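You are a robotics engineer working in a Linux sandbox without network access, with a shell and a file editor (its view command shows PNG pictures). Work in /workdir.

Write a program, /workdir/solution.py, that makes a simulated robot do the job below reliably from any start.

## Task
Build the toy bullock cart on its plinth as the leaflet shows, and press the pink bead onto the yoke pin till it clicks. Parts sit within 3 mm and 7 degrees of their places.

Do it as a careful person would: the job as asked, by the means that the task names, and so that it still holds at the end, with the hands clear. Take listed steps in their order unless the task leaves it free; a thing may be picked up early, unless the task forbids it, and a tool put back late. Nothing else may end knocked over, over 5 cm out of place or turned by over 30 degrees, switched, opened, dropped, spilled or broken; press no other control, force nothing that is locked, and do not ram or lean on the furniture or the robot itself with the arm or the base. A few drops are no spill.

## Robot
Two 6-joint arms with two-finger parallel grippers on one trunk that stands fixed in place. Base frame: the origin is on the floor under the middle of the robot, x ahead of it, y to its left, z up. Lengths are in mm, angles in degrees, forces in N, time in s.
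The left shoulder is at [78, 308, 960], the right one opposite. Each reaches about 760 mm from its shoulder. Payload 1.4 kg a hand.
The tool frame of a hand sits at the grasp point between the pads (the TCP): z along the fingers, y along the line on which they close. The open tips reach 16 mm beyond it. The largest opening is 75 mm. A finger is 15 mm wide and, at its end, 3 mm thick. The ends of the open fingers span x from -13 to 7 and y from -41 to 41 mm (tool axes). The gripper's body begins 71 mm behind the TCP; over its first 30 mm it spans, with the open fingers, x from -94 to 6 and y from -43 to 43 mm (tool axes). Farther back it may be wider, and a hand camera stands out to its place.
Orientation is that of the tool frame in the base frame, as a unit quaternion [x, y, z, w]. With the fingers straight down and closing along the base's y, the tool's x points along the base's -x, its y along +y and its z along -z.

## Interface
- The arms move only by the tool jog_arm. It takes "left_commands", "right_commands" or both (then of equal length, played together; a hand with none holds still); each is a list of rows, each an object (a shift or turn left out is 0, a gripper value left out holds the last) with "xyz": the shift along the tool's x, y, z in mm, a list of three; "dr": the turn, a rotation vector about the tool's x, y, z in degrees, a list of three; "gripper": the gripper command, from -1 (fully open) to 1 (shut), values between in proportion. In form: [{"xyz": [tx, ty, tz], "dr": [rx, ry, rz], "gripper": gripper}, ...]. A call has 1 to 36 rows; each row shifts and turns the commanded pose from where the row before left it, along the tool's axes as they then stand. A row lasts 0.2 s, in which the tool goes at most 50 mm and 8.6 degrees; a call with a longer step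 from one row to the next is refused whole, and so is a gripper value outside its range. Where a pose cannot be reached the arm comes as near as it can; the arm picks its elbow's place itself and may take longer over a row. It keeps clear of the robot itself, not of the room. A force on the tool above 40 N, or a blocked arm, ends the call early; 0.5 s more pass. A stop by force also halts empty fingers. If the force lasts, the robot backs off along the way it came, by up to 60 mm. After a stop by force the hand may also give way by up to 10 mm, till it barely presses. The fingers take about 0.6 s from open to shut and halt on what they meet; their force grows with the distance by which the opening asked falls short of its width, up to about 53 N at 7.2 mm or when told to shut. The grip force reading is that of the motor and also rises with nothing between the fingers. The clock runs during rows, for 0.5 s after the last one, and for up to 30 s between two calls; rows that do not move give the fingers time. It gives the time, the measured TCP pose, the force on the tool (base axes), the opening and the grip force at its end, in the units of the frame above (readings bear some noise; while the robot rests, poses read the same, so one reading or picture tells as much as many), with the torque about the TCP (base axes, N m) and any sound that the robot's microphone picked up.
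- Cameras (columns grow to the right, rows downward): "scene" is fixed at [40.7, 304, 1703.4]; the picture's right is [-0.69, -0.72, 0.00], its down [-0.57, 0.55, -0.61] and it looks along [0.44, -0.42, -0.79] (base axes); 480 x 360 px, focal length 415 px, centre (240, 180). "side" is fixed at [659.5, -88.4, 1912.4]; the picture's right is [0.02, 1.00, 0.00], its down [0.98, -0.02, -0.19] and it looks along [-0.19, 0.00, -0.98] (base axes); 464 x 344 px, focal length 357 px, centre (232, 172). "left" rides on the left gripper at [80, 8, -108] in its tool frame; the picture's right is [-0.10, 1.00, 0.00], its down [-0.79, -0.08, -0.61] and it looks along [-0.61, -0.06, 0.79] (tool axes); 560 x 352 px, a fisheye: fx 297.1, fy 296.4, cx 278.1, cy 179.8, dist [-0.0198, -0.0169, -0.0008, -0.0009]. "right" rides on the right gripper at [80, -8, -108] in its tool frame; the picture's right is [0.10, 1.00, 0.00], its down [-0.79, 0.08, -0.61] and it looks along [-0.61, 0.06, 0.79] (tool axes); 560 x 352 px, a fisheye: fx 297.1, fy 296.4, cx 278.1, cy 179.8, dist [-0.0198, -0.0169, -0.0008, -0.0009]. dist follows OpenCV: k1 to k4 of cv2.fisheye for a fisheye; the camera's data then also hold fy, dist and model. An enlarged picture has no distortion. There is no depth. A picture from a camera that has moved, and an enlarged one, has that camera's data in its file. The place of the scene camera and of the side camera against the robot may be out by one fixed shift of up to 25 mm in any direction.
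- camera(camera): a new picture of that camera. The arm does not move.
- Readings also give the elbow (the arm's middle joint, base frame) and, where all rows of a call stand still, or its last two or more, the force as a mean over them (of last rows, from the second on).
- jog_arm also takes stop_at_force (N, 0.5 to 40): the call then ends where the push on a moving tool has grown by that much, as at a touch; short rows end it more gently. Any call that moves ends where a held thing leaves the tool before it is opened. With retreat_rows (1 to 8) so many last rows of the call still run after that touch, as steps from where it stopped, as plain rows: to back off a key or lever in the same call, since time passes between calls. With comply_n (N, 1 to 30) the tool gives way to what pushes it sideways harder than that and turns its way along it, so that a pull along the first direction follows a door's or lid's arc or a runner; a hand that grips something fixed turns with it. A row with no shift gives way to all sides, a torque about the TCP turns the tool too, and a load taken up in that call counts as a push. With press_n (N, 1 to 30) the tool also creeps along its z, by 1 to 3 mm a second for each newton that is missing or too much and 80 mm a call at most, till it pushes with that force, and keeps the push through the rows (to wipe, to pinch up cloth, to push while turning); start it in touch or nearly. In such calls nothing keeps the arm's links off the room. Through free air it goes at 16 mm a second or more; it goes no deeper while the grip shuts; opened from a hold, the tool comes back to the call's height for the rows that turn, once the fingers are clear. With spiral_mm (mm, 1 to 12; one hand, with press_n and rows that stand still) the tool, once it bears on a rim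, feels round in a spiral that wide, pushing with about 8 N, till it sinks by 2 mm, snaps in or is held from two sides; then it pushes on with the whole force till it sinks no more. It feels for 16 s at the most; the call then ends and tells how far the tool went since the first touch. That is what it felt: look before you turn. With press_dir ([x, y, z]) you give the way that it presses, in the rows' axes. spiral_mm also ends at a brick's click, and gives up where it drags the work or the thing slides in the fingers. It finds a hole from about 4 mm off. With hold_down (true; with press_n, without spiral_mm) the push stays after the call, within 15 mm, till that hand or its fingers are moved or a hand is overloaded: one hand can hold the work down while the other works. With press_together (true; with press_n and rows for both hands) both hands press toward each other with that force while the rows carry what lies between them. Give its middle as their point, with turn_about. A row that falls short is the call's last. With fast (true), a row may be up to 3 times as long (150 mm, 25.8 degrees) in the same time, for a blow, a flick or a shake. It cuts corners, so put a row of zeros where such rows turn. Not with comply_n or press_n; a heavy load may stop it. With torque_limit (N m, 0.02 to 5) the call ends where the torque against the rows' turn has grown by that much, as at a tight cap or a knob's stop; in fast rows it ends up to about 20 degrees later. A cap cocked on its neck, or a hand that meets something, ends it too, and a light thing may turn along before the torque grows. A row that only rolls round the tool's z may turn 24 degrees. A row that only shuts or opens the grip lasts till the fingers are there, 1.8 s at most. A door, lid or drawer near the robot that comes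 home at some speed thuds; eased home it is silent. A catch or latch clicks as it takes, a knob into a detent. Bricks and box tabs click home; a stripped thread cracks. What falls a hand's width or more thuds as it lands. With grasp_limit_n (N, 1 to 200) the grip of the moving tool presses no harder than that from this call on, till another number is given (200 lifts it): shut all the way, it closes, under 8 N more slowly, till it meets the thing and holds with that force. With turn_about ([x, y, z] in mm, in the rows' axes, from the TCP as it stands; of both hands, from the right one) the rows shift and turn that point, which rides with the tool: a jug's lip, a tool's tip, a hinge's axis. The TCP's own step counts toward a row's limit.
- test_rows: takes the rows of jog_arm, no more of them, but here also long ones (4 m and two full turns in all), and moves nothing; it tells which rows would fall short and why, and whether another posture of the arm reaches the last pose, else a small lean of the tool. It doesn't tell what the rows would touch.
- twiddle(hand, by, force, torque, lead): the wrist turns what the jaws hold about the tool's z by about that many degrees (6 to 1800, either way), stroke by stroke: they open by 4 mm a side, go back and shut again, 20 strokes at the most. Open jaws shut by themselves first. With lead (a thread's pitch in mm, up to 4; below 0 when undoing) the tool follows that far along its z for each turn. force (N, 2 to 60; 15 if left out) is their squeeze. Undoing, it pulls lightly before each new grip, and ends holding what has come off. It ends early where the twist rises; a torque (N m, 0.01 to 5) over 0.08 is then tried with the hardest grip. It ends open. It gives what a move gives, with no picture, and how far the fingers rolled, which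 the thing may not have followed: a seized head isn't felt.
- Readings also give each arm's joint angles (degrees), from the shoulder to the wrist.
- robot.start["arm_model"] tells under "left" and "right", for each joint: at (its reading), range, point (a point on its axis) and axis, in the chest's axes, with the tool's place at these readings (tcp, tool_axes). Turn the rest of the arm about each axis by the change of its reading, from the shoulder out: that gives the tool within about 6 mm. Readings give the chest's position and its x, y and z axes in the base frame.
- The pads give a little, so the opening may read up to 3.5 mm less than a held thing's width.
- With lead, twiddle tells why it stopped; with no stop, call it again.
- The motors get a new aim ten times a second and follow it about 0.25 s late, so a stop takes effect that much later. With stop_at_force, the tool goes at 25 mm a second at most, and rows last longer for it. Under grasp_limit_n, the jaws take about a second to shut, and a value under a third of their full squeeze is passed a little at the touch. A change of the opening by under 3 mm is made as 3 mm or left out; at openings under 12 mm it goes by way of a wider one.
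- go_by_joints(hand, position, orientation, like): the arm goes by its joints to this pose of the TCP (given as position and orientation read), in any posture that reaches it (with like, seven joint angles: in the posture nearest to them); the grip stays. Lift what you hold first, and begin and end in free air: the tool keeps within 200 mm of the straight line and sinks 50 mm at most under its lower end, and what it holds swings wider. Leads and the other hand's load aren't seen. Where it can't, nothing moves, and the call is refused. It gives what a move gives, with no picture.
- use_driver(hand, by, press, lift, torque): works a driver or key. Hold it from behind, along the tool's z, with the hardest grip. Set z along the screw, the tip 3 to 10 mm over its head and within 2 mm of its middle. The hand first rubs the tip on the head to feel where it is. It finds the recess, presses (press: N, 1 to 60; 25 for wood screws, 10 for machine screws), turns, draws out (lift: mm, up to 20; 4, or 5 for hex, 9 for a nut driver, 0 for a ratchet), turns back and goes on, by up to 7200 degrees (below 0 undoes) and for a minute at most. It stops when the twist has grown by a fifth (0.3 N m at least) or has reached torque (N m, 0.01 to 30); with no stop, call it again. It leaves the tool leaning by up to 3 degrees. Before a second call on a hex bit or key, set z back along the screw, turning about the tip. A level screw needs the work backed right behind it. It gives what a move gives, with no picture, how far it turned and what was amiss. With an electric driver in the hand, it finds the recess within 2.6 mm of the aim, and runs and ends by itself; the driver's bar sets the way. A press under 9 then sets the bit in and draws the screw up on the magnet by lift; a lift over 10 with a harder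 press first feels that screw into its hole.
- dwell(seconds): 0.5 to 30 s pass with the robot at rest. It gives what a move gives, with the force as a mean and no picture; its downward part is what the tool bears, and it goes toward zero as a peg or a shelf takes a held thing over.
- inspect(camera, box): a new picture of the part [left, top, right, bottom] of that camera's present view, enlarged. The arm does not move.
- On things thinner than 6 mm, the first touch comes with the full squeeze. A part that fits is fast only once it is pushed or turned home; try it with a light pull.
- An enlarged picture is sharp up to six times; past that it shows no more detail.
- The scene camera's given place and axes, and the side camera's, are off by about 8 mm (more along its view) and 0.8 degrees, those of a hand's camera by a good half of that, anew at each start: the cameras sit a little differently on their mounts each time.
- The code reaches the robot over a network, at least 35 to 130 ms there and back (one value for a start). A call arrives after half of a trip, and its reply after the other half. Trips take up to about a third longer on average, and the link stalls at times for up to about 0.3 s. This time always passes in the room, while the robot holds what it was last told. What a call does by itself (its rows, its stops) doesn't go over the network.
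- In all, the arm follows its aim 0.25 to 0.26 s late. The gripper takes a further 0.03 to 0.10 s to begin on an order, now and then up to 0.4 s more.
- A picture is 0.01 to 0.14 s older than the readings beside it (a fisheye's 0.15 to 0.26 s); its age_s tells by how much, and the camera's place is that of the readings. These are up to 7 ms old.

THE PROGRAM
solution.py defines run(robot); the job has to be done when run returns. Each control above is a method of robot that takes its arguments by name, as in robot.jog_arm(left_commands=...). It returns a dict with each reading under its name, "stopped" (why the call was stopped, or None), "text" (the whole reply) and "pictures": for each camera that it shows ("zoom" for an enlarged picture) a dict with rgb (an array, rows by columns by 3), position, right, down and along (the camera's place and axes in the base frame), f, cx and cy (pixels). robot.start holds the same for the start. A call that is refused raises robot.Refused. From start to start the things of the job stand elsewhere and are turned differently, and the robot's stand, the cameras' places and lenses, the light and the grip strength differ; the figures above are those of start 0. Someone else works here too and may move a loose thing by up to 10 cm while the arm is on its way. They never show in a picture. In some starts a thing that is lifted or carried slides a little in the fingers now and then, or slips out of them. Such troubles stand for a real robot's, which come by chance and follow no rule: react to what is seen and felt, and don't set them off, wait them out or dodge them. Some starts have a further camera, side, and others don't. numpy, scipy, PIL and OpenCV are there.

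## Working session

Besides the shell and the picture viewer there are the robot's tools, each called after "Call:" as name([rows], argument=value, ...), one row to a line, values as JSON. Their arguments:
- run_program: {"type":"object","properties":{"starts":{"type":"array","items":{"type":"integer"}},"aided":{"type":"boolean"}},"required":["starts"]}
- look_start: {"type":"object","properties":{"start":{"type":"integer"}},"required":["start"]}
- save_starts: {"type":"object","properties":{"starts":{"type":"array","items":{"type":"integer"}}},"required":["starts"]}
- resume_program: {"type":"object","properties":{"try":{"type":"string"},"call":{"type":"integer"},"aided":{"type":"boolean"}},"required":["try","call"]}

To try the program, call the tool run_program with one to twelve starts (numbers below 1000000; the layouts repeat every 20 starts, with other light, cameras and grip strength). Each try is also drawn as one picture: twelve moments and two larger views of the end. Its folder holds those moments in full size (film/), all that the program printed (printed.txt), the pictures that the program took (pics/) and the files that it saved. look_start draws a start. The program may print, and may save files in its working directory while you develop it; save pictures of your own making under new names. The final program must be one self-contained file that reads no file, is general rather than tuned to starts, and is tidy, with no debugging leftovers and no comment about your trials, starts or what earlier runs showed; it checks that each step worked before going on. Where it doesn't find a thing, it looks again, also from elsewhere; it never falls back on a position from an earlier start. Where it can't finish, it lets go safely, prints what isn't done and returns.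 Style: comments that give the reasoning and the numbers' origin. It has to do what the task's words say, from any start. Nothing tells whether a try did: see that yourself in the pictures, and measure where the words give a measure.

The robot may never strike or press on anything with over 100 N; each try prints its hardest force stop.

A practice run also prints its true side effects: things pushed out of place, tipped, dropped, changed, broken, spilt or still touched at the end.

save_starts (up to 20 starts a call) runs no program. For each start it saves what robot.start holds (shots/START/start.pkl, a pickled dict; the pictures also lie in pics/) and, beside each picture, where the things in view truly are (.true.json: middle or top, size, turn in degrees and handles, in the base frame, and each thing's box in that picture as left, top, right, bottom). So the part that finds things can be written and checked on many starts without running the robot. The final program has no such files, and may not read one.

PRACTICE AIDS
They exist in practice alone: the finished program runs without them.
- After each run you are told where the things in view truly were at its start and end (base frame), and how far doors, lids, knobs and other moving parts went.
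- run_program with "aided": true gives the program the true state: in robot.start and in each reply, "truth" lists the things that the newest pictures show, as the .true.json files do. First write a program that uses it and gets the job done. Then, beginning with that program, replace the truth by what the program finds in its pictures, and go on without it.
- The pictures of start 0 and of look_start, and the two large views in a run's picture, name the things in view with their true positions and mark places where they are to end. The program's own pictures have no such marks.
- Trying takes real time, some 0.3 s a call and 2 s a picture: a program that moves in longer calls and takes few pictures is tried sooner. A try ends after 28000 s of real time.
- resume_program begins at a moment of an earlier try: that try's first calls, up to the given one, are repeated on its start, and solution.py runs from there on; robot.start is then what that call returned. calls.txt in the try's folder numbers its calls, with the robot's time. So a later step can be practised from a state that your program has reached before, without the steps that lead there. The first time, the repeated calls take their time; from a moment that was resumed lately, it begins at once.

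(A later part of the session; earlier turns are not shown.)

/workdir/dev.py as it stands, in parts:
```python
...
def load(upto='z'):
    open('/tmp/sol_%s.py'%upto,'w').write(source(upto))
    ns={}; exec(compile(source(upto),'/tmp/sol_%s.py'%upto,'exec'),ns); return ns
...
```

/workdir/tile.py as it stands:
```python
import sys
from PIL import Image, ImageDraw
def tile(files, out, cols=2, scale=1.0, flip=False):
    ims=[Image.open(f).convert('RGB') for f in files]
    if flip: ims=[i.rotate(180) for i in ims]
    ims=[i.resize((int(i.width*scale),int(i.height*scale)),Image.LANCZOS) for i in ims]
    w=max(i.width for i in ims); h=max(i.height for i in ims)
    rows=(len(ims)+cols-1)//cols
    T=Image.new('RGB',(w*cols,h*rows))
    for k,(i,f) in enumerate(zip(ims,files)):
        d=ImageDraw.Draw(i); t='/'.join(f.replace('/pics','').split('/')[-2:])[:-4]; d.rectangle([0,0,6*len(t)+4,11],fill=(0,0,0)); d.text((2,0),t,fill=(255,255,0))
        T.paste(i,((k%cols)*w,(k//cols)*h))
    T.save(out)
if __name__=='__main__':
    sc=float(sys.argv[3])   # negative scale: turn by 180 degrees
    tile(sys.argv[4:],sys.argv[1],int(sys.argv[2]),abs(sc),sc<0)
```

```bash
cd /workdir && sed -n 40,56p src/f_arm*; grep -v "trim" runs/023_start3/log.txt | cut -c1-220 | head -230
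```

```text
    elbow = bend - np.arctan2(FOREARM[0], FOREARM[2])
    return np.stack([heading, shoulder, elbow, pitch - shoulder - elbow, yaw, roll], -1)


def strain(joints):
    """The cost of a posture: 0 well within the joints' ranges, rising toward their ends, infinite beyond."""
    room = np.minimum(joints - LOWEST, HIGHEST - joints) / DEG
    cost = np.sum(np.clip(1 - room / (10, 10, 22, 12, 20, 14), 0, 1) ** 2, -1)
    return np.where(np.all(room > 0, -1), 4 * cost, np.inf)


def camera_pose(data):
    axes = np.c_[data['right'], data['down'], data['along']]
    return frame(Rotation.from_matrix(axes).as_matrix(), data['position'])


class Camera(Node):
[0 0/0] CHECKPOINT 0 0
[3 7/7]     look scene j0 
[4 7/7]     look scene j0 
[5 7/8]     look scene j0 
[6 7/10]     find left tray True (array([537., 209., 758.]), array([0., 0., 1.])) ['157193 0.82 84402', '155563 0.82 84195']
[6 7/11]     find right tray True (array([ 492., -390.,  752.]), array([ 0., -0.,  1.])) ['110933 0.78 41968', '110354 0.78 41956']
[6 7/11]     find plinth True (array([ 525., -132.,  777.]), array([0., 0., 1.])) ['76151 0.84 46256', '75845 0.84 46253']
[6 7/12]     find leaflet True (array([ 842., -103.,  875.]), array([0., 0., 1.])) ['216889 0.81 127631', '215832 0.81 126976']
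[6 7/13]     find bullock True (array([ 634., -463.,  799.]), array([-0.01, -0.02,  1.  ])) ['6005 0.77 4025', '8572 0.78 4000']
[6 7/14]     find bullock True (array([ 509., -467.,  798.]), array([-0.01, -0.01,  1.  ])) ['5006 0.76 2026', '4911 0.76 2014']
[6 7/14]     find driver True (array([ 415., -539.,  753.]), array([ 0.99, -0.14,  0.05])) ['2560 0.80 1208', '1586 0.61 492']
[6 7/14]     find churn False  []
[6 7/15]     find bead True (array([421., 278., 764.]), array([-0.57,  0.82,  0.07])) ['694 0.73 262', '630 0.73 257']
[6 7/16]     find linchpin True (array([ 707., -691.,  746.]), array([0.95, 0.24, 0.18])) ['607 0.61 124', '617 0.59 123']
[6 7/17]     find linchpin True (array([ 853., -693.,  746.]), array([-1.  , -0.07, -0.04])) ['605 0.69 191', '605 0.63 152']
[7 7/22]     look side j0 
[8 7/23]     look side j0 
[9 7/24]     look side j0 
[9 7/25]     find churn True (array([ 687., -546.,  768.]), array([-0.04,  0.  ,  1.  ])) ['1511 0.84 865', '1502 0.63 321']
[11 22/30]     look right j0 
[11 22/31]     find bullock True (array([ 636., -454.,  799.]), array([ 0., -0.,  1.])) ['5919 0.84 3137', '5477 0.84 3120']
[13 25/34]     look right j0 
[13 25/35]     find bullock True (array([ 511., -457.,  800.]), array([-0.03, -0.01,  1.  ])) ['9537 0.78 3879', '8106 0.78 3875']
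[15 28/38]     look right j0 
[15 28/39]     find driver True (array([ 416., -532.,  753.]), array([ 0.98, -0.18,  0.02])) ['3578 0.82 1924', '3581 0.82 1916']
[17 32/43]     look right j0 linch 0.23
[17 32/44]     find churn True (array([ 688., -548.,  767.]), array([-0.01, -0.  ,  1.  ])) ['2340 0.86 1430', '2257 0.87 1414']
[19 37/48]     look left j0 
[19 37/48]     find bead True (array([428., 284., 764.]), array([ 0.67, -0.75,  0.02])) ['660 0.83 332', '692 0.69 206']
[21 39/51]     look right j0 linch 0.06
[21 39/52]     find linchpin False  ['576 0.22 6', '583 0.20 5']
[22 39/54]     look right j0 linch 0.20 linch 0.40
[22 39/55]     find linchpin True (array([ 645., -699.,  745.]), array([-0.93, -0.35, -0.07])) ['590 0.47 59', '600 0.45 51']
[24 43/57]     look right j0 linch 0.22
[24 43/58]     find linchpin False  ['558 0.20 4', '536 0.15 2']
[25 43/60]     look right j0 
[25 43/61]     find linchpin True (array([ 756., -699.,  746.]), array([0.91, 0.18, 0.38])) ['581 0.45 50', '580 0.44 49']
[25 43/61] plinth to [410. -80. 740.] -90 cost 2.821776375237726
[27 48/65]     look left j0 
[27 48/66]     find plinth True (array([ 535., -127.,  777.]), array([ 0., -0.,  1.])) ['94722 0.81 50597', '114588 0.81 50573']
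[27 48/67] pick plinth right cost 0.5 direct w 15.7 at [ 555. -128.  804.] z [ 0.3   0.07 -0.95] grasp [-19.   0.  64.] q [18. 59. 56. 46. -0.  8.]
[30 62/76]     look right j0 plint 0.80
[32 63/79]     look right j0 plint 0.74
[34 66/81]   grasp error [0.5 0.3 1.4] [ 1.9  0.8 -0.7]
[35 68/82]   width 15.0
[36 69/84] put plinth at [410. -80. 740.] up [0. 0. 1.] z [-0.11  0.3  -0.95]
[38 73/91]     look right j0 plint 0.83
[42 79/99]     look right j0 plint 0.72
[42 79/99] CHECKPOINT 42 0
[42 79/100] pick bed left cost 6.5 direct w 9.7 at [557. 270. 778.] z [ 0.5  -0.01 -0.87] grasp [ -0. -52.   2.] q [-3. 47. 89. 15.  2. -3.]
[44 85/106]     look left j1 tray 0.22 bed 0.57
[44 85/107]     find bed True (array([608., 214., 781.]), array([-0.  ,  0.01,  1.  ])) ['2728 0.57 502', '2719 0.55 462']
[46 88/110]     look left j0 tray 0.25 bed 0.63
[46 88/110]   grasp error [0.4 0.4 1.4] [-0.6  0.5 -0.1]
[47 90/113]   width 8.6
[48 91/115] fit bed at [418.  -5. 806.] z [ 0.51 -0.02 -0.86] q [-49.  34. 102.  25.  22. -44.]
[51 101/128]     look left j1 tray 0.38 plint 0.63 bed 0.61
[51 101/128]    miss [[-0.47, -2.88, 18.25], [-0.43, -1.92, 20.8]] was [[-0.1, -4.2, 27.6], [-0.0, -3.2, 29.8]] [-6.8  1.5 -0.5] sd [1.14 0.34 1.05]
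[54 108/139]     look left j3 tray 0.23 plint 0.42 bed 0.48
[54 108/139]    miss [[-4.64, -2.0, 12.2], [-4.62, -3.76, 13.41]] was [[-2.1, -3.1, 15.2], [-2.1, -3.2, 15.7]] [-1.   0.7  1. ] sd [1.1  0.25 0.71]
[55 108/142]     look right j3 tray 0.11 plint 0.70 bed 0.62
[55 108/142]    miss [[-5.28, -0.21, 10.14], [-5.27, 0.01, 11.53]] was [[-4.6, -2.0, 12.2], [-4.6, -3.8, 13.4]] [-0.9  0.8 -0.1] sd [0.56 2.43 1.77]
[60 116/153]     look left j3 tray 0.01 plint 0.49 bed 0.44
[60 116/153]    miss [[2.12, 0.02, 18.12], [2.21, 1.0, 14.14]] was [[1.4, 1.1, 17.7], [1.4, 1.1, 15.0]] [-0.5 -2.2 -0.6] sd [0.95 0.28 0.59]
[61 116/156]     look right j1 tray 0.09 plint 0.77 bed 0.62
[61 116/156]    miss [[2.14, 1.16, 17.47], [2.19, 1.64, 14.11]] was [[2.1, 0.0, 18.1], [2.2, 1.0, 14.1]] [-1.  -1.9 -0.3] sd [0.31 1.24 0.89]
[62 119/159]    stabbed [[-0.19, 0.97, 2.34], [-0.17, 1.29, 0.57]] [-0.9 -0.3  3.1]
[63 119/161]     look right j1 tray 0.04 plint 0.74 bed 0.62
[63 119/161]    miss [[-0.36, -0.25, 2.39], [-0.35, -0.39, 1.01]] was [[-0.2, 1.0, 2.3], [-0.2, 1.3, 0.6]] [-1.  -0.8  0.1] sd [0.36 1.61 1.18]
[64 121/164]    pushed [[0.38, 1.03, 0.87], [0.38, 0.82, 0.09]] [-0.1  0.6  4.2]
[65 121/166]     look right j1 tray 0.17 plint 0.73 bed 0.64
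[65 121/166]    miss [[-0.54, 0.23, 0.24], [-0.53, -0.14, 0.9]] was [[0.4, 1.0, 0.9], [0.4, 0.8, 0.1]] [1.4 0.4 0.2] sd [0.42 1.82 1.39]
[68 125/173]     look right j0 plint 0.77 bed 0.70
[68 125/173]    miss [[-0.65, -0.53, 1.91], [-0.64, -0.75, 3.54]] was [[-0.0, 0.0, 0.0], [0.0, -0.0, -0.0]] [1.6 0.9 0.1] sd [0.31 0.93 0.73]
[69 125/175]     look left j3 leafl 0.21 plint 0.40 bed 0.52
[69 125/175]    miss [[0.02, -0.11, 1.71], [0.04, -1.93, 0.75]] was [[-0.7, -0.5, 1.9], [-0.6, -0.7, 3.5]] [-0.4 -0.5  1. ] sd [0.89 0.26 0.67]
[69 125/175] TROUBLE the plinth is not where it should be
[69 125/175] CHECKPOINT 69 0
[71 129/180]     look left j0 plint 0.41
[71 129/181]     find bed True (array([413., -60., 817.]), array([-0.07,  0.01,  1.  ])) ['31031 0.81 14668', '31027 0.74 10941']
[71 129/182] pick bed right cost 0.0 direct w 60.0 at [414. -24. 819.] z [ 0.07  0.09 -0.99] grasp [20.  0.  7.] q [ 43.  49.  71.  55.  -1. -45.]
[74 139/191]     look right j0 plint 0.26 bed 0.80
[76 141/195]     look right j0 plint 0.42 bed 0.75
[80 147/199]   grasp error [-0.9 -1.3 -0.8] [0.7 0.9 0.9]
[81 149/202]   width 60.7
[82 151/205] fit bed at [417.  -2. 806.] z [ 0.    0.12 -0.99] q [ 40.  51.  70.  55.   4. -47.]
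[84 152/209]     look right j1 plint 0.61 bed 0.77
[84 152/209]    miss [[1.18, -1.03, 32.56], [1.2, 0.1, 33.97]] was [[0.8, 0.9, 35.5], [0.8, 1.5, 35.9]] [ 0.6  0.8 -0.6] sd [0.35 0.62 1.05]
[87 159/221]     look right j0 plint 0.73 bed 0.76
[87 159/221]    miss [[-2.04, 2.83, 18.82], [-2.01, 2.72, 21.18]] was [[-1.5, 1.1, 19.2], [-1.5, 1.3, 19.8]] [0.2 1.3 0.1] sd [0.28 0.79 0.9 ]
[88 159/223]     look left j3 tray 0.29 plint 0.13 bed 0.61
[88 159/223]    miss [[-1.68, 3.02, 19.46], [-1.65, 2.93, 21.91]] was [[-2.0, 2.8, 18.8], [-2.0, 2.7, 21.2]] [0.  1.4 0.1] sd [0.4  0.79 0.87]
[91 163/230]     look right j0 plint 0.72 bed 0.69
[91 163/230]    miss [[-0.84, 0.55, 12.56], [-0.82, 0.18, 14.59]] was [[-0.6, 1.3, 12.7], [-0.6, 1.5, 14.7]] [-1.1  1.1  0.2] sd [0.47 0.7  0.78]
[92 163/233]     look left j3 plint 0.37 bed 0.64
[92 163/233]    miss [[-7.15, 1.74, 16.12], [-7.14, 2.31, 16.69]] was [[-0.8, 0.5, 12.6], [-0.8, 0.2, 14.6]] [-1.2  0.3 -0.3] sd [0.31 0.95 0.65]
[99 175/252]    stabbed [[-4.73, 3.86, 15.69], [-4.73, 3.81, 15.58]] [3.  3.7 9.1]
[101 176/257]     look right j1 plint 0.67 bed 0.72
[101 176/257]    miss [[-5.0, 3.15, 12.87], [-4.98, 1.36, 14.4]] was [[-3.4, 3.2, 16.3], [-3.4, 2.6, 17.1]] [0.7 0.9 1. ] sd [0.3  0.63 0.88]
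[102 176/260]     look left j3 tray 0.09 plint 0.65 bed 0.63
[102 176/260]    miss [[-3.83, 7.42, 12.12], [-3.81, 5.75, 11.03]] was [[-5.0, 3.1, 12.9], [-5.0, 1.4, 14.4]] [-2.8 -0.6  0.9] sd [0.44 1.93 1.39]
[104 179/265]     look right j0 tray 0.07 plint 0.88 bed 0.69
[104 179/265]    miss [[9.69, -1.5, 11.34], [9.72, -0.76, 9.16]] was [[8.2, -0.8, 13.9], [8.3, -0.0, 10.5]] [ 0.2 -1.2 -0.4] sd [0.71 1.28 0.94]
[105 179/267]     look left j0 tray 0.17 stake 0.19 plint 0.70 bed 0.67
[105 179/267]    miss [[12.34, 0.09, 10.87], [12.39, 0.62, 7.79]] was [[9.7, -1.5, 11.3], [9.7, -0.8, 9.2]] [-1.  -1.7 -0.3] sd [0.24 0.77 0.53]
[111 187/279]     look right j0 tray 0.43 plint 0.85 bed 0.66
[111 187/279]    miss [[-2.06, 0.98, 12.36], [-1.87, 1.19, 18.58]] was [[-0.9, 1.1, 11.7], [-0.8, 1.2, 16.5]] [-1.7  3.5 -0.1] sd [0.25 0.56 0.79]
[112 187/281]     look left j1 tray 0.19 stake 0.12 plint 0.71 bed 0.57
[112 187/281]    miss [[-2.56, 1.02, 11.71], [-2.39, 0.49, 17.49]] was [[-2.1, 1.0, 12.4], [-1.9, 1.2, 18.6]] [-1.9  3.2  0.3] sd [0.18 0.38 0.3 ]
[114 189/285]     look right j0 tray 0.41 plint 0.86 bed 0.64
[114 189/285]    miss [[4.04, 0.45, 16.19], [4.05, 1.03, 16.16]] was [[2.9, -0.8, 16.9], [2.9, -1.1, 16.0]] [-0.1 -0.  -0.3] sd [0.32 0.66 0.76]
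[115 189/287]     look left j1 tray 0.15 stake 0.03 plint 0.70 bed 0.60
[115 189/287]    miss [[4.18, 0.64, 16.22], [4.18, 0.96, 15.89]] was [[4.0, 0.4, 16.2], [4.0, 1.0, 16.2]] [-0.4 -0.2 -0.2] sd [0.19 0.44 0.33]
[119 196/297]    stabbed [[-0.0, 0.61, 0.96], [0.01, 0.53, 2.52]] [-0.5  0.7  4.9]
[120 196/299]     look left j0 tray 0.01 plint 0.81 bed 0.72
[120 196/299]    miss [[-2.59, -0.68, 2.9], [-2.59, -0.7, 2.07]] was [[-0.0, 0.6, 1.0], [0.0, 0.5, 2.5]] [-1.5 -0.5  0. ] sd [0.33 1.3  0.87]
[121 198/303]    pushed [[-1.03, 0.89, 2.76], [-1.02, 1.26, 4.15]] [3.5 3.1 3.7]
[122 198/305]     look left j0 tray 0.00 plint 0.80 bed 0.71
[122 198/305]    miss [[-2.94, -0.59, 3.08], [-2.94, -0.73, 2.28]] was [[-1.0, 0.9, 2.8], [-1.0, 1.3, 4.2]] [ 0.3 -0.4  0.1] sd [0.34 1.39 0.93]
[123 200/308]    pushed [[-3.58, -0.79, 2.26], [-3.58, -1.03, 2.25]] [2.  4.1 8.8]
[124 200/309]     look left j0 tray 0.04 plint 0.83 bed 0.72
[124 200/309]    miss [[-2.58, -0.44, 2.74], [-2.58, -0.6, 1.95]] was [[-3.6, -0.8, 2.3], [-3.6, -1.0, 2.2]] [ 0.2 -0.4  0.1] sd [0.34 1.45 0.96]
[125 202/313]    pushed [[-1.78, -0.3, 2.5], [-1.78, -0.4, 2.59]] [1.9 4.  5.8]
[126 202/315]     look left j0 tray 0.03 plint 0.84 bed 0.71
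[126 202/315]    miss [[-2.65, -0.44, 2.66], [-2.65, -0.59, 1.82]] was [[-1.8, -0.3, 2.5], [-1.8, -0.4, 2.6]] [-0.  -0.5  0.1] sd [0.34 1.44 0.96]
[129 206/321]     look left j1 tray 0.20 plint 0.63 bed 0.58
[129 206/321]    miss [[-0.31, 0.21, 0.9], [-0.31, -0.31, 0.24]] was [[-0.0, -0.0, 0.0], [0.0, 0.0, -0.0]] [-0.1 -0.4  0.3] sd [0.26 0.92 0.61]
[129 206/321] CHECKPOINT 129 1
[129 206/325] pick wheel left cost 0.1 direct w 7.9 at [491. 163. 824.] z [ 0.    0.03 -1.  ] grasp [-39.   9.  -0.] q [-25.  47.  75.  56.   5.  65.]
[132 218/336]     look left j0 wheel 0.80
[134 221/339]     look left j0 wheel 0.79
[134 221/339]   grasp error [1.4 0.5 0.8] [ 0.3 -0.5  0.2]
[135 222/341]   width 7.0
[136 224/344] fit wheel at [377. -10. 799.] z [ 0.01 -0.21 -0.98] q [-44.  41.  81.  51.  -6.  46.]
[138 229/355]     look left j0 wheel 0.73 tray 0.20 bed 0.79
[138 229/355]    miss [[2.51, 1.03, 66.62]] was [[1.8, -3.3, 65.5]] [ 0.8 -5.1 -0.9] sd [0.36 0.88 0.94]
[141 235/366]     look left j0 wheel 0.76 bed 0.77
[141 235/366]    miss [[3.61, -3.21, 49.25]] was [[2.6, -3.4, 47.6]] [ 0.1  0.2 -0.5] sd [0.3  0.93 0.9 ]
[142 235/368]     look right j1 wheel 0.68 bed 0.74
[142 235/368]    miss [[3.62, -3.84, 48.98]] was [[3.6, -3.2, 49.2]] [ 1.1  1.2 -0.2] sd [0.36 1.16 1.09]
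[149 243/383]     look left j0 wheel 0.75 bed 0.79
[149 243/383]    miss [[1.51, 1.82, 41.62]] was [[1.5, 1.3, 42.0]] [4.5 1.9 1. ] sd [0.26 0.74 0.72]
[150 243/385]     look right j0 wheel 0.72 bed 0.73
[150 243/385]    miss [[2.15, 2.15, 41.88]] was [[1.5, 1.8, 41.6]] [4.6 2.3 0.8] sd [0.18 0.32 0.31]
[152 245/390]     look left j0 wheel 0.78 bed 0.78
[152 245/390]    miss [[-0.31, -2.19, 47.74]] was [[0.2, -1.5, 50.0]] [-0.3  0.1  0.3] sd [0.25 0.64 0.58]
[153 245/392]     look right j1 wheel 0.66 bed 0.80
[153 245/392]    miss [[0.31, -2.78, 48.37]] was [[-0.3, -2.2, 47.7]] [0.3 0.5 1.1] sd [0.32 1.14 1.05]
[159 253/403]     look left j0 wheel 0.75 bed 0.78
[159 253/403]    miss [[0.32, 3.35, 44.6]] was [[0.5, 3.4, 43.8]] [1.  1.  3.1] sd [0.26 0.67 0.61]
[160 253/405]     look right j0 wheel 0.68 bed 0.76
[160 253/405]    miss [[1.38, 4.21, 45.02]] was [[0.3, 3.4, 44.6]] [1.3 1.1 2.9] sd [0.17 0.33 0.32]
[162 259/415]    stabbed [[-2.9, -1.17, 0.21]] [-5.4  3.9  0.4]
[163 259/416]     look right j0 wheel 0.77 bed 0.70
[163 259/416]    miss [[-2.04, 2.38, 1.63]] was [[-2.9, -1.2, 0.2]] [ 1.   1.5 -0.4] sd [0.55 1.28 1.25]
[164 260/419]    pushed [[-1.62, 1.1, 1.07]] [-5.3  4.1 -0.2]
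[165 260/420]     look right j0 wheel 0.75 bed 0.73
[165 260/420]    miss [[-1.43, 1.59, 1.41]] was [[-1.6, 1.1, 1.1]] [-0.1 -0.9  0. ] sd [0.58 1.33 1.29]
[168 264/427]     look right j0 wheel 0.76 bed 0.82
[168 264/427]    miss [[0.45, -0.06, 1.13]] was [[0.0, -0.0, -0.0]] [-0.   0.  -1.4] sd [0.36 0.82 0.77]
[168 264/427] CHECKPOINT 168 2
[168 264/430] pick wheel left cost 0.6 direct w 7.9 at [492. 297. 825.] z [ 0.   -0.02 -1.  ] grasp [-40.  18.  -0.] q [  8.  39.  87.  50.  -3. -84.]
[170 273/438]     look left j0 wheel 0.75
[172 275/441]     look left j0 wheel 0.82
[172 275/441]   grasp error [1.3 0.3 0.4] [-0.3 -0.1  0.3]
[173 277/443]   width 7.3
[174 278/445] fit wheel at [460.  -9. 802.] z [-0.   -0.71 -0.7 ] q [-27.  40.  88.  28. -39.  57.]
[176 285/457]     look left j1 tray 0.00 wheel 0.77 bed 0.68
[176 285/457]    miss [[-11.41, 0.55, 65.11]] was [[-3.1, -0.5, 64.0]] [-1.  -3.3 -2.1] sd [0.56 1.26 0.54]
[179 290/467]     look left j0 wheel 0.80 tray 0.44 bed 0.69
[179 290/467]    miss [[-3.33, -0.54, 47.28]] was [[-1.2, 0.9, 47.4]] [ 0.3 -0.1  0.4] sd [0.39 1.14 0.48]
[180 290/469]     look right j1 tray 0.01 wheel 0.81 bed 0.81
[180 290/469]    miss [[-2.18, -1.67, 48.03]] was [[-3.3, -0.5, 47.3]] [ 0.5 -0.5 -0.1] sd [0.59 1.   1.08]
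[184 298/482]    stabbed [[0.31, 0.54, 1.18]] [ 6.3 -2.8 -0.5]
[185 298/484]     look right j0 tray 0.04 wheel 0.77 bed 0.76
[185 298/484]    miss [[-0.91, -0.54, 2.93]] was [[0.3, 0.5, 1.2]] [ 1.7 -2.2 -0.4] sd [0.52 1.25 1.36]
[186 300/488]    pushed [[-0.15, -0.59, 0.87]] [ 6.4 -1.9 -1.1]
[187 300/489]     look right j0 tray 0.04 wheel 0.77 bed 0.73
[187 300/489]    miss [[-0.33, -0.03, 1.29]] was [[-0.2, -0.6, 0.9]] [ 0.1 -0.2 -0.5] sd [0.5  1.2  1.31]
[190 304/495]     look right j0 tray 0.04 wheel 0.77 bed 0.69
[190 304/495]    miss [[-0.42, 0.1, 0.86]] was [[0.0, 0.0, -0.0]] [ 0.2  0.6 -0.9] sd [0.36 0.78 0.81]
[190 304/495] CHECKPOINT 190 3
[190 304/498] TROUBLE there is no way to take the linchpin to its place
[190 304/498] CHECKPOINT 190 3
[190 304/501] TROUBLE there is no way to take the linchpin to its place
[190 304/501] TROUBLE giving up on linchpin
[190 304/501] CHECKPOINT 190 3
[190 304/527] pick driver right cost 15.4 via w 23.5 at [ 443. -542.  764.] z [ 0.26  0.21 -0.94] grasp [11.  3. 55.] q [-37.  57.  69.  50.  19. -24.]
[192 338/558]     look right j0 drive 0.76
[194 340/561]     look right j0 drive 0.72
[196 344/564]   grasp error [-1.5  0.3  0. ] [ 0.9  0.3 -0.8]
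[197 345/566]   width 22.0
[198 347/570] put driver at [ 424. -441.  768.] up [-0.5  -0.87  0.  ] z [-0.1  -0.19 -0.98]
[200 351/578]     look right j0 drive 0.84
[204 356/587]     look right j0 drive 0.82
[204 356/599] pick driver right cost 3.4 direct w 21.7 at [ 411. -477.  777.] z [ 0.29  0.51 -0.81] grasp [ 9.  2. 38.] q [-45.  51.  93.  44.  34.  75.]
[206 371/610]     look right j0 drive 0.79
[208 373/613]     look right j0 drive 0.78
[209 375/614]   grasp error [ 0.1 -1.4  0.3] [0.2 0.4 0.2]
[210 376/616]   width 20.9
[211 378/618] fit driver at [414. -26. 818.] z [-0.17  0.77 -0.61] q [ 23.  35.  95.  35.  52. -72.]
[214 392/639]     look right j0 tray 0.09 drive 0.77 bed 0.65
[214 392/639]    miss [[-0.94, 7.32, 29.08]] was [[0.9, -0.3, 29.5]] [-2.7 -0.1 -0.2] sd [0.58 1.23 0.33]
[217 398/651]     look right j1 tray 0.06 drive 0.76 plint 0.38 bed 0.60
[217 398/651]    miss [[2.2, -1.06, 15.99]] was [[1.4, -1.6, 16.6]] [-0.6 -0.5 -0.1] sd [0.38 0.82 0.26]
[218 398/654]     look left j1 drive 0.76 plint 0.44 bed 0.74
[218 398/654]    miss [[1.34, -1.94, 15.27]] was [[2.2, -1.1, 16.0]] [-1.3  1.  -0.9] sd [0.66 1.07 0.8 ]
[220 404/659]    stabbed [[0.38, -0.13, -0.39]] [-4.2 -1.7  1.3]
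[221 404/661]     look left j0 drive 0.77 plint 0.44 bed 0.76
[221 404/661]    miss [[-0.37, -0.48, 0.46]] was [[0.4, -0.1, -0.4]] [-0.4  0.6  0.1] sd [0.62 1.05 0.91]
[224 407/667]     look left j0 drive 0.77 bed 0.75
[224 407/667]    miss [[-0.32, -0.31, 0.23]] was [[0.0, 0.0, 0.0]] [-0.1  0.9 -0. ] sd [0.5  0.78 0.67]
[224 407/667] CHECKPOINT 224 4
[224 407/671] pick churn right cost 4.2 direct w 18.8 at [ 682. -551.  794.] z [ 0.91  0.09 -0.4 ] grasp [-7. -2. 46.] q [-28.  70.  59.  -9.  29. -14.]
[226 417/680]     look right j0 churn 0.79
[228 419/683]     look right j0 churn 0.81
[233 424/689]     look right j0 churn 0.79
[239 432/696]   grasp error [ 0.4  0.2 -0.7] [-0.4  1.5 -2. ]
[240 434/699]   width 17.4
[241 436/705] fit churn at [414.  17. 818.] z [ 0.95 -0.03 -0.31] q [ 58.  31. 119. -24. -56.  33.]
[244 446/727]     look right j3 tray 0.20 churn 0.83 plint 0.05 bed 0.38
[244 446/727]    miss [[-1.16, -1.04, 28.33]] was [[-4.2, -2.4, 33.3]] [-1.9 -2.5  1.3] sd [1.28 0.75 0.26]
[244 446/727] TROUBLE the bed is not where it should be
[245 450/731] CHECKPOINT 245 4
[245 450/735] fit churn at [414.  17. 819.] z [ 0.96 -0.03 -0.27] q [ 59.  30. 122. -29. -58.  33.]
[247 455/746]     look right j3 tray 0.16 churn 0.81 plint 0.03 bed 0.39
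[247 455/746]    miss [[7.52, -2.05, 28.99]] was [[4.1, -3.5, 30.7]] [-0.5 -1.9  0.1] sd [3.13 0.95 0.42]
[247 455/746] TROUBLE the bed is not where it should be
[247 455/746] TROUBLE giving up on churn
[248 458/756] fit churn at [ 411. -430.  756.] z [ 0.82  0.44 -0.37] q [-41.  28. 142. -33.  60. -38.]
```

```bash
cd /workdir && grep -v "trim" runs/023_start3/log.txt | cut -c1-200 | tail -n +231 | grep -v "^.\{12,20\} miss" | head -150; ls runs/023_start3 runs/023_start3/film
```

```text
[250 467/772]     look right j0 tray 0.81 churn 0.84
[253 477/792]     look right j1 tray 0.61 churn 0.77
[254 477/795]     look left j0 tray 0.90 churn 0.77
[258 485/806]    stabbed [[0.03, 1.43, -0.62]] [-3.8  1.8  3.6]
[259 485/807]     look left j0 tray 0.89 churn 0.80
[262 489/815]     look left j0 tray 0.90 churn 0.78
[262 489/815] CHECKPOINT 262 4
[262 489/818] pick bullock right cost 0.4 direct w 27.3 at [ 511. -452.  807.] z [ 0.01  0.1  -0.99] grasp [ 8.  0. 51.] q [ -14.   52.   68.   62.    5. -102.]
[264 497/826]     look right j0 bullo 0.76
[266 499/830]     look right j0 bullo 0.71
[269 504/835]   grasp error [ 0.6 -1.1 -0.7] [0.3 0.1 1.7]
[270 505/837]   width 26.2
[271 507/841] fit bullock at [ 453. -128.  751.] z [ 0.02  0.1  -0.99] q [ 27.  45.  83.  50.   3. -62.]
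[274 518/863]     look right j0 bullo 0.65 plint 0.71
[277 526/876]     look right j0 bullo 0.68 plint 0.65
[278 526/879]     look left j3 bullo 0.58 plint 0.44
[281 533/893]    stabbed [[-0.98, 3.11, 10.05], [-0.94, 3.14, 7.81]] [-5.  -2.9  4.5]
[283 534/898]     look right j1 bullo 0.61 plint 0.56
[284 534/902]     look left j1 bullo 0.60 plint 0.66
[290 543/917]     look right j1 bullo 0.65 plint 0.67
[291 543/921]     look left j3 tray 0.30 bullo 0.57 plint 0.74
[294 550/931]    stabbed [[-1.53, 2.23, -0.17], [-1.53, 2.46, 0.19]] [-4.2 -0.6  3.4]
[295 550/935]     look left j3 bullo 0.43 plint 0.51
[296 555/943]    pushed [[-1.25, 2.81, 0.84], [-1.25, 2.73, 1.22]] [-6.9 -2.8  1.3]
[297 555/947]     look left j3 bullo 0.50 plint 0.59
[298 559/953]    pushed [[-5.16, 1.68, 2.6], [-5.15, 1.44, 3.73]] [5.1 3.3 1.9]
[299 559/957]     look left j3 bullo 0.49 plint 0.60
[300 563/965]    pushed [[-6.81, -2.26, 1.31], [-6.79, -2.85, 2.84]] [4.  1.5 2.4]
[301 563/968]     look left j3 bullo 0.50 plint 0.58
[304 568/977]     look left j3 bullo 0.64 plint 0.43
[305 568/980]     look right j1 tray 0.23 bullo 0.69 plint 0.57
[305 568/980] TROUBLE the bullock does not sit right
[305 568/980] CHECKPOINT 305 4
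[307 573/984]     look right j0 plint 0.43
[307 573/985]     find bullock True (array([ 449., -153.,  807.]), array([-0.08,  0.03,  1.  ])) ['6768 0.73 2370', '5357 0.73 2341']
[307 573/987] pick bullock right cost 0.5 direct w 27.3 at [ 449. -147.  814.] z [-0.17  0.29 -0.94] grasp [ 9.  1. 50.] q [ 19.  46.  79.  57.  19. -65.]
[309 578/993]     look right j0 bullo 0.64
[311 580/997]     look right j1 bullo 0.60
[312 582/999]   grasp error [-1.2  0.6 -0.3] [ 0.2  0.1 -0.1]
[313 584/1001]   width 25.5
[314 586/1007] fit bullock at [ 452. -136.  752.] z [-0.22  0.31 -0.92] q [ 19.  51.  72.  62.  20. -67.]
[316 587/1011]     look right j0 wheel 0.37 plint 0.73 bullo 0.69
[319 590/1018]     look right j1 plint 0.58 bullo 0.64
[320 590/1022]     look left j3 plint 0.38 bullo 0.64
[324 599/1040]    stabbed [[-0.83, 2.06, 6.86], [-0.82, 2.23, 5.57]] [-5.7 -1.3  2.3]
[326 601/1045]     look right j1 plint 0.70 bullo 0.62
[327 601/1049]     look left j1 plint 0.57 bullo 0.59
[334 611/1070]     look right j1 plint 0.73 bullo 0.62
[335 611/1073]     look left j1 plint 0.62 bullo 0.64
[339 617/1085]     look right j1 plint 0.57 bullo 0.63
[340 617/1089]     look left j1 plint 0.67 bullo 0.65
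[343 623/1100]    stabbed [[-0.56, 1.06, 3.79], [-0.56, 1.33, 3.52]] [-8.4 -2.5  1.1]
[345 625/1105]     look right j1 plint 0.59 bullo 0.63
[346 625/1109]     look left j1 plint 0.75 bullo 0.65
[349 631/1120]    stabbed [[0.34, 1.09, 1.15], [0.36, 1.2, 2.67]] [-4.1 -1.2  1.9]
[350 633/1123]    pushed [[-1.45, 0.32, -0.17], [-1.44, 0.82, 0.48]] [5.6 0.9 2.6]
[351 633/1126]     look left j3 plint 0.61 bullo 0.54
[352 636/1133]    pushed [[-2.92, -2.03, 2.35], [-2.91, -2.17, 2.9]] [-7.9 -1.6  1. ]
[353 636/1135]     look left j1 plint 0.66 bullo 0.56
[354 639/1140]    pushed [[-1.58, 0.55, 2.13], [-1.58, 0.43, 2.39]] [-6.  -2.5  1.1]
[355 639/1143]     look left j3 plint 0.60 bullo 0.53
[358 644/1153]     look left j3 plint 0.04 bullo 0.56
[358 644/1153] TROUBLE the plinth is not where it should be
[358 644/1153] TROUBLE giving up on bullock
[358 644/1153] CHECKPOINT 358 4
[360 648/1158]     look right j0 wheel 0.75 wheel 0.76 drive 0.82 plint 0.74 bed 0.67
[362 651/1164]     look right j1 tray 0.40 wheel 0.76 plint 0.61 bed 0.74
[364 654/1167]     look right j0 tray 0.38 wheel 0.79 plint 0.64 bed 0.73
[366 655/1171]     look right j1 wheel 0.78 plint 0.60 bed 0.73
[366 655/1171] TROUBLE audit bed
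[366 655/1171] TROUBLE audit wheel
[366 655/1171] CHECKPOINT 366 2
[368 659/1176]     look right j0 
[368 659/1177]     find bed True (array([413., -62., 818.]), array([-0.07, -0.01,  1.  ])) ['18675 0.67 4636', '16691 0.65 4313']
[368 659/1177] pick bed left cost 0.0 direct w 60.0 at [413.  15. 821.] z [ 0.07 -0.1  -0.99] grasp [-20.   0.   7.] q [-43.  49.  72.  54.  -0.  48.]
[371 671/1187]     look left j0 bed 0.76
[373 673/1193]     look left j1 tray 0.00 plint 0.18 bed 0.60
[380 682/1214]     look left j1 tray 0.00 plint 0.03 bullo 0.04 bed 0.56 wheel 0.21
[387 692/1242]     look left j3 plint 0.00 bullo 0.18 bed 0.08 wheel 0.07 wheel 0.02 drive 0.09
[387 692/1242] TROUBLE the bed is not between the fingers
[387 692/1242] CHECKPOINT 387 2
[389 697/1253]     look left j0 tray 0.01 plint 0.03 bullo 0.18 bed 0.19 wheel 0.12 wheel 0.38 drive 0.14
[389 697/1254]     find bed False  ['18261 0.36 860', '15577 0.19 99']
[390 697/1256]     look left j0 tray 0.08 linch 0.03 linch 0.08 plint 0.05 bullo 0.21 bed 0.25 wheel 0.21 wheel 0.35 drive 0.21
[390 697/1257]     find bed True (array([448., -94., 782.]), array([-0.13,  0.03,  0.99])) ['18511 0.49 2076', '18722 0.49 2027']
[390 697/1258] pick bed right cost 0.9 direct w 60.0 at [455. -18. 789.] z [ 0.14  0.08 -0.99] grasp [-19.   0.  12.] q [ 40.  56.  64.  50.  -2. -42.]
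[393 712/1274]     look right j3 plint 0.04 bed 0.03 wheel 0.28 wheel 0.28 drive 0.08
[393 712/1275]     find bed True (array([ 441., -100.,  803.]), array([-0.04, -0.03,  1.  ])) ['2970 0.47 533', '7290 0.11 9']
[393 712/1275] pick bed right cost 0.4 direct w 60.0 at [449. -24. 808.] z [ 0.05  0.13 -0.99] grasp [-20.   0.   7.] q [ 38.  56.  60.  58.   2. -43.]
[395 716/1288]     look right j3 plint 0.09 bed 0.50
[395 716/1289]     find bed True (array([ 441., -100.,  804.]), array([-0.01, -0.02,  1.  ])) ['8002 0.57 1286', '7630 0.15 25']
[397 720/1296]     look right j0 plint 0.13 bed 0.77 wheel 0.21
[403 729/1312]   grasp error [ 8.2  9.6 16.4] [ 1.5  3.7 -3.9]
[404 731/1316]   width 7.5
[404 731/1316] TROUBLE the fingers closed to 8 mm on the bed, not to 60 mm
[404 731/1316] TROUBLE giving up on bed
Traceback (most recent call last):
  File "/workdir/hook.py", line 92, in main
    try: ns.get('experiment',ns['Job'].build)(job); end='DONE'
         ~~~~~~~~~~~~~~~~~~~~~~~~~~~~~~~~~~~~^^^^^
  File "solution.py", line 2310, in experiment
    return job.build()
           ~~~~~~~~~^^
  File "solution.py", line 2280, in build
    if step() is True:
       ~~~~^^
  File "solution.py", line 2265, in <lambda>
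    return name, lambda: self.add_part(name, stations)
                         ~~~~~~~~~~~~~^^^^^^^^^^^^^^^^
  File "solution.py", line 2221, in add_part
    station = there[0] if there else self.bring(part, free)
                                     ~~~~~~~~~~^^^^^^^^^^^^
  File "solution.py", line 2121, in bring
    hand, route = (hand, Route(self.world, self.hands, part, goals, 14)) if hand in self.hands else self.pick(part, goals)
                                                                                                    ~~~~~~~~~^^^^^^^^^^^^^
  File "solution.py", line 1996, in pick
    raise Trouble(f'the fingers closed to {hand.width:.0f} mm on the {part.name}, not to {width:.0f} mm')
<run_path>.Trouble: the fingers closed to 8 mm on the bed, not to 60 mm
[404 731/1316] FAILED Trouble('the fingers closed to 8 mm on the bed, not to 60 mm')
runs/023_start3:
calls.txt
ck
film
film.png
log.txt
o
pics
printed.txt
replies.pkl
solution.py

runs/023_start3/film:
00_0s.png
01_28s.png
02_56s.png
03_91s.png
04_115s.png
05_152s.png
06_191s.png
07_242s.png
08_338s.png
09_497s.png
10_617s.png
11_731s.png
```

```bash
cd /workdir && python tile.py v/a.png 3 0.62 runs/023_start3/o/{0054,0055,0069,0088,0092,0102,0244,0247,0217}.jpg
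```

```text
(no output)
```

View /workdir/v/a.png

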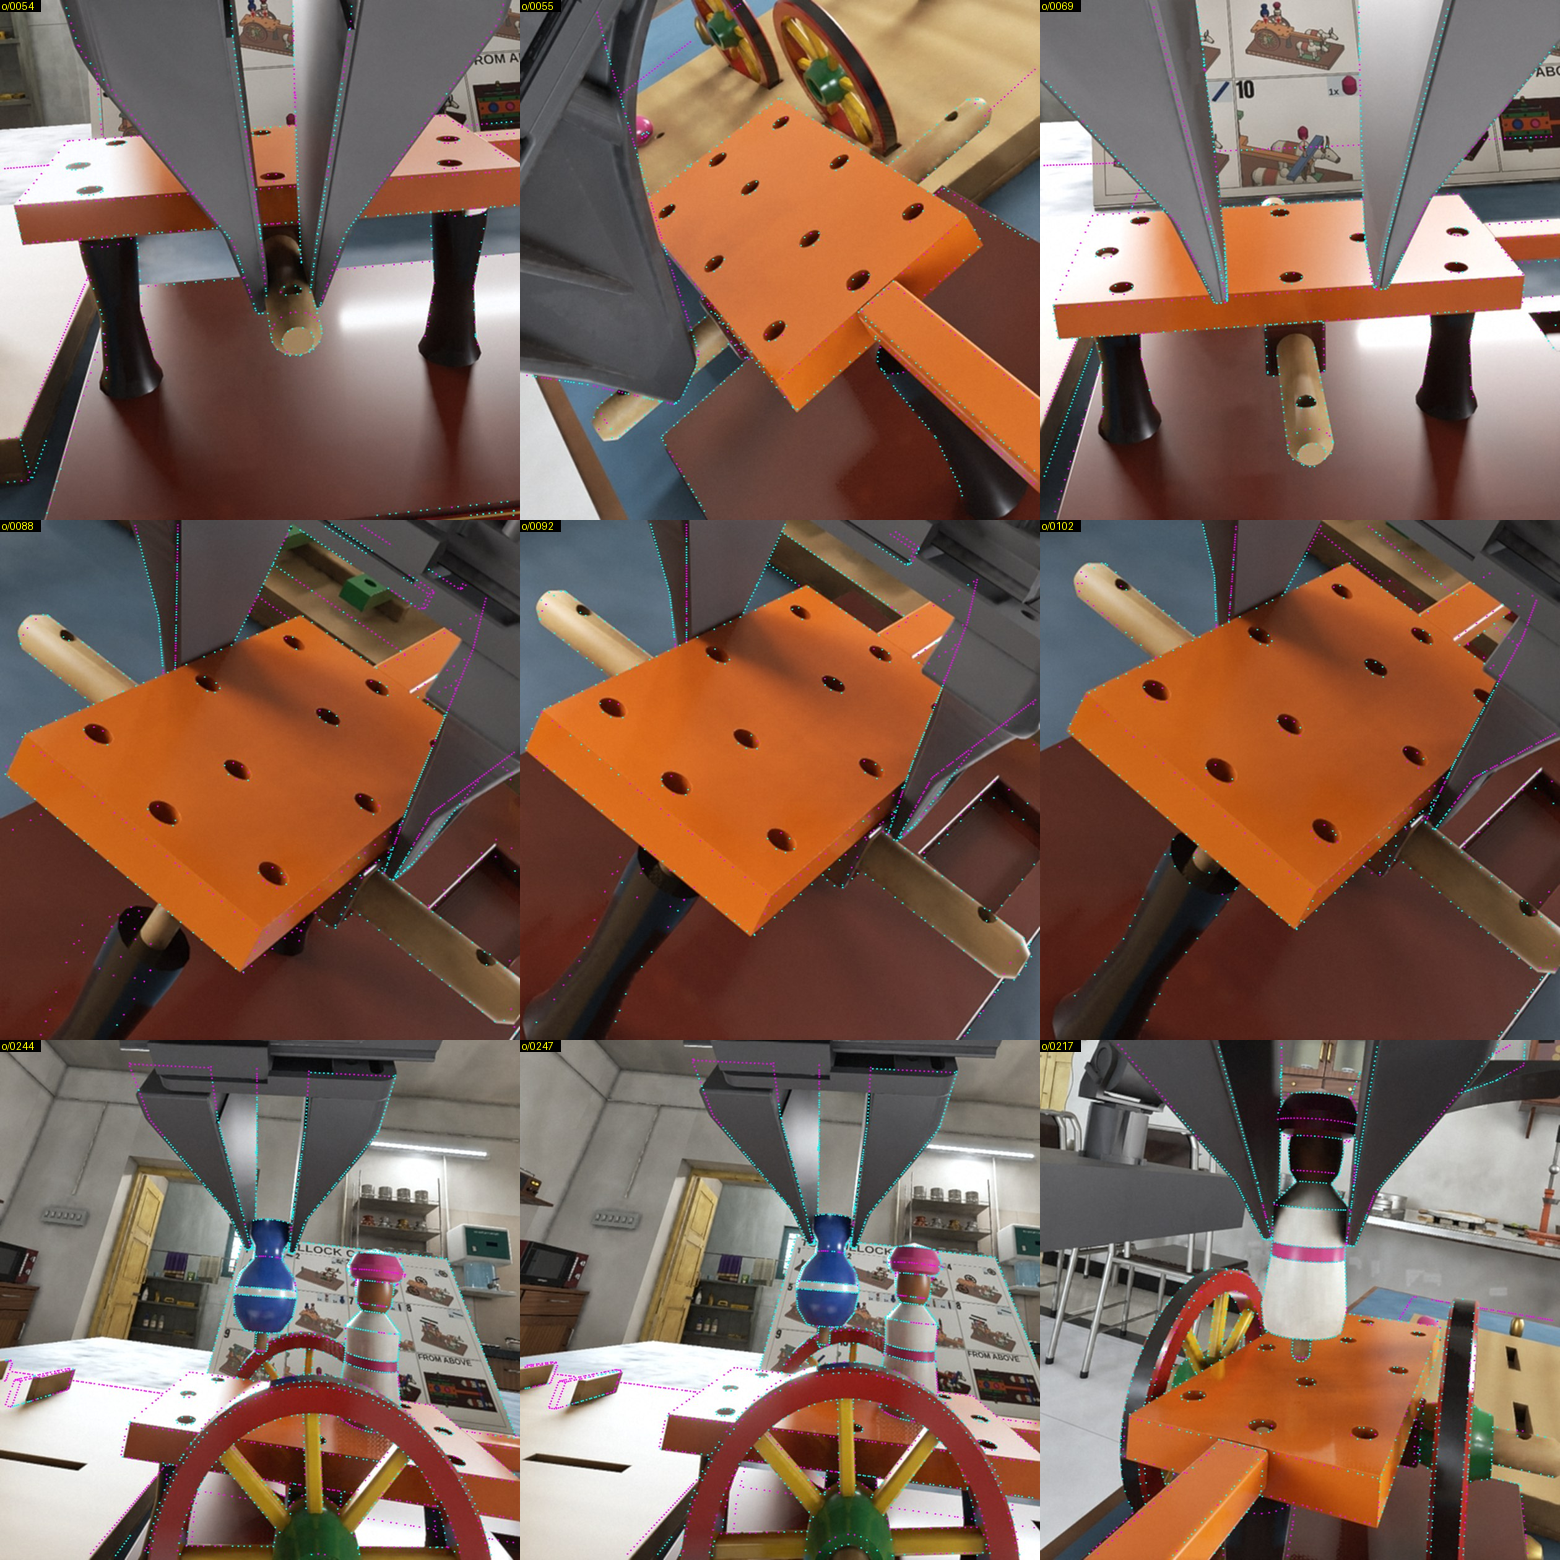

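```bash
cd /workdir && cat rp.py dev.py | head -120; python - <<'E'
import json,glob
f=sorted(glob.glob('shots/3/pics/*.true.json'))[0]
d=json.load(open(f))
for t in (d if isinstance(d,list) else d.get('things',d)): print(t)
E
```

```text
import sys,pickle,numpy as np
run=sys.argv[1]; a,b=int(sys.argv[2]),int(sys.argv[3]); f=open('/workdir/runs/%s/replies.pkl'%run,'rb'); base=int(sys.argv[4]) if len(sys.argv)>4 else 0
for n in range(base,b+1):
    try: name,k,r=pickle.load(f)
    except EOFError: break
    if n>=a and name!='inspect' and name!='start':
        h='left' if 'left_commands' in k else 'right'; rows=k[h+'_commands']
        extra=[l for l in r['text'].split('\n') if not l.startswith(('t:','left_','right_','chest','left joints','right joints'))]
        print(n,h,len(rows),r[h+'_position'],r[h+'_joint angles'],r[h+'_ft_force'],r[h+'_grip_width'],extra)
"""dev loader: concatenates src/*.py (tunable numbers marked with ~) into one namespace"""
import re,glob,pickle,json,os,numpy as np,cv2
NUM=re.compile(r'~(-?\d+\.\d+)')
def source(upto='z'):
    return ''.join(NUM.sub(r'\1',open(f).read()) for f in sorted(glob.glob('/workdir/src/*.py')) if os.path.basename(f)[0]<=upto)
def load(upto='z'):
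    open('/tmp/sol_%s.py'%upto,'w').write(source(upto))
    ns={}; exec(compile(source(upto),'/tmp/sol_%s.py'%upto,'exec'),ns); return ns
def pk(f): return pickle.load(open(f if f.endswith('.pkl') else f+'.pkl','rb'))
def truth(s):
    th={}
    for f in glob.glob(f'/workdir/shots/{s%20}/pics/*.true.json'):
        for t in json.load(open(f))['things']: th[(t['name'],tuple(t['centre']))]=t
    return list(th.values())
def overlay(B,pic,things=None,scale=2,flip=True,edges=None,crop=None,found=True):
    im=cv2.resize(np.clip(getattr(pic,'raw',pic.rgb),0,255).astype(np.uint8),None,fx=scale,fy=scale,interpolation=cv2.INTER_CUBIC)
    if edges is None: edges=B.edges(pic,things or B.scenery,1500)
    for e in edges:
        tr=np.ones(len(e))
        if found and len(e):
            e.measure(); e.evidence(np.zeros(6),1.2); tr=e.trust
        for p,t in zip(e.pixels,tr):
            cv2.circle(im,tuple(int(v) for v in ((p+.5)*scale-.5)*16),int(16*max(0.7,scale*.5)),(0,255,255) if t>.5 else (255,0,255),-1,cv2.LINE_AA,4)
    if crop is not None:
        p=np.vstack([e.pixels for e in edges if e.thing in crop] or [np.array([[0,0],[50,50]])])*scale; lo=np.maximum(p.min(0)-20,0).astype(int); hi=(p.max(0)+20).astype(int); im=im[lo[1]:hi[1],lo[0]:hi[0]]
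    return np.ascontiguousarray(im[::-1,::-1]) if flip else im
def sheet(ims,out,cols,cell=None,names=None):
    if cell: ims=[cv2.resize(i,None,fx=cell/max(i.shape[:2]),fy=cell/max(i.shape[:2]),interpolation=cv2.INTER_AREA) for i in ims]
    w=max(i.shape[1] for i in ims);h=max(i.shape[0] for i in ims);R=(len(ims)+cols-1)//cols
    T=np.zeros((h*R,w*cols,3),np.uint8)
    for k,i in enumerate(ims):
        y,x=k//cols*h,k%cols*w; T[y:y+i.shape[0],x:x+i.shape[1]]=i
        if names: cv2.putText(T,str(names[k]),(x+3,y+14),0,.5,(0,0,0),3); cv2.putText(T,str(names[k]),(x+3,y+14),0,.5,(255,255,0),1)
    cv2.imwrite('/workdir/v/'+out+'.png',T[...,::-1])
{'name': 'cart plinth', 'centre': [536.0, -126.0, 777.0], 'size': [276.0, 128.0, 75.0], 'yaw': 179.0, 'tilt': 0, 'foot_top_z': [740.0, 815.0], 'box': [131, 150, 241, 287]}
{'name': 'brass linchpin', 'centre': [503.0, 370.0, 755.0], 'size': [12.0, 12.0, 30.0], 'yaw': -48.0, 'tilt': 2, 'foot_top_z': [740.0, 771.0], 'box': [464, 184, 474, 197]}
{'name': 'cart side rail', 'centre': [503.0, -316.0, 768.0], 'size': [112.0, 12.0, 8.0], 'yaw': -91.0, 'tilt': 0, 'foot_top_z': [764.0, 772.0], 'box': [75, 212, 121, 225]}
{'name': 'cart wheel', 'centre': [495.0, 156.0, 785.0], 'size': [83.0, 83.0, 20.0], 'yaw': -90.0, 'tilt': 90, 'foot_top_z': [743.0, 828.0], 'box': [332, 196, 358, 232]}
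{'name': 'cart wheel', 'centre': [495.0, 281.0, 785.0], 'size': [83.0, 83.0, 20.0], 'yaw': -90.0, 'tilt': 90, 'foot_top_z': [743.0, 828.0], 'box': [409, 188, 458, 226]}
{'name': 'brass linchpin', 'centre': [469.0, 56.0, 755.0], 'size': [12.0, 12.0, 30.0], 'yaw': -153.0, 'tilt': 2, 'foot_top_z': [740.0, 771.0], 'box': [288, 182, 296, 197]}
{'name': 'cart side rail', 'centre': [548.0, -317.0, 768.0], 'size': [112.0, 12.0, 8.0], 'yaw': -91.0, 'tilt': 0, 'foot_top_z': [764.0, 772.0], 'box': [84, 228, 130, 241]}
{'name': 'red cart stake', 'centre': [398.0, -323.0, 777.0], 'size': [12.0, 12.0, 61.0], 'yaw': 89.0, 'tilt': 0, 'foot_top_z': [747.0, 808.0], 'box': [58, 169, 75, 191]}
{'name': 'wooden bullock', 'centre': [642.0, -453.0, 798.0], 'size': [108.0, 28.0, 85.0], 'yaw': -12.0, 'tilt': 0, 'foot_top_z': [756.0, 841.0], 'box': [64, 240, 97, 295]}
{'name': 'yellow cart stake', 'centre': [398.0, -273.0, 777.0], 'size': [12.0, 12.0, 61.0], 'yaw': 89.0, 'tilt': 0, 'foot_top_z': [747.0, 808.0], 'box': [77, 166, 94, 189]}
{'name': 'red cart stake', 'centre': [397.0, -373.0, 777.0], 'size': [12.0, 12.0, 61.0], 'yaw': 89.0, 'tilt': 0, 'foot_top_z': [747.0, 808.0], 'box': [41, 170, 58, 191]}
{'name': 'red cart stake', 'centre': [448.0, -273.0, 777.0], 'size': [12.0, 12.0, 61.0], 'yaw': 89.0, 'tilt': 0, 'foot_top_z': [747.0, 808.0], 'box': [89, 189, 106, 213]}
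{'name': 'cart bed', 'centre': [610.0, 218.0, 782.0], 'size': [234.0, 142.0, 42.0], 'yaw': -90.0, 'tilt': 0, 'foot_top_z': [761.0, 803.0], 'box': [322, 230, 447, 267]}
{'name': 'yellow cart stake', 'centre': [447.0, -373.0, 777.0], 'size': [12.0, 12.0, 61.0], 'yaw': 89.0, 'tilt': 0, 'foot_top_z': [747.0, 808.0], 'box': [53, 191, 70, 214]}
{'name': 'red cart stake', 'centre': [448.0, -323.0, 777.0], 'size': [12.0, 12.0, 61.0], 'yaw': 89.0, 'tilt': 0, 'foot_top_z': [747.0, 808.0], 'box': [70, 190, 87, 214]}
{'name': 'toy milk churn', 'centre': [695.0, -544.0, 768.0], 'size': [28.0, 28.0, 56.0], 'yaw': 173.0, 'tilt': 0, 'foot_top_z': [740.0, 796.0], 'box': [63, 263, 74, 280]}
```

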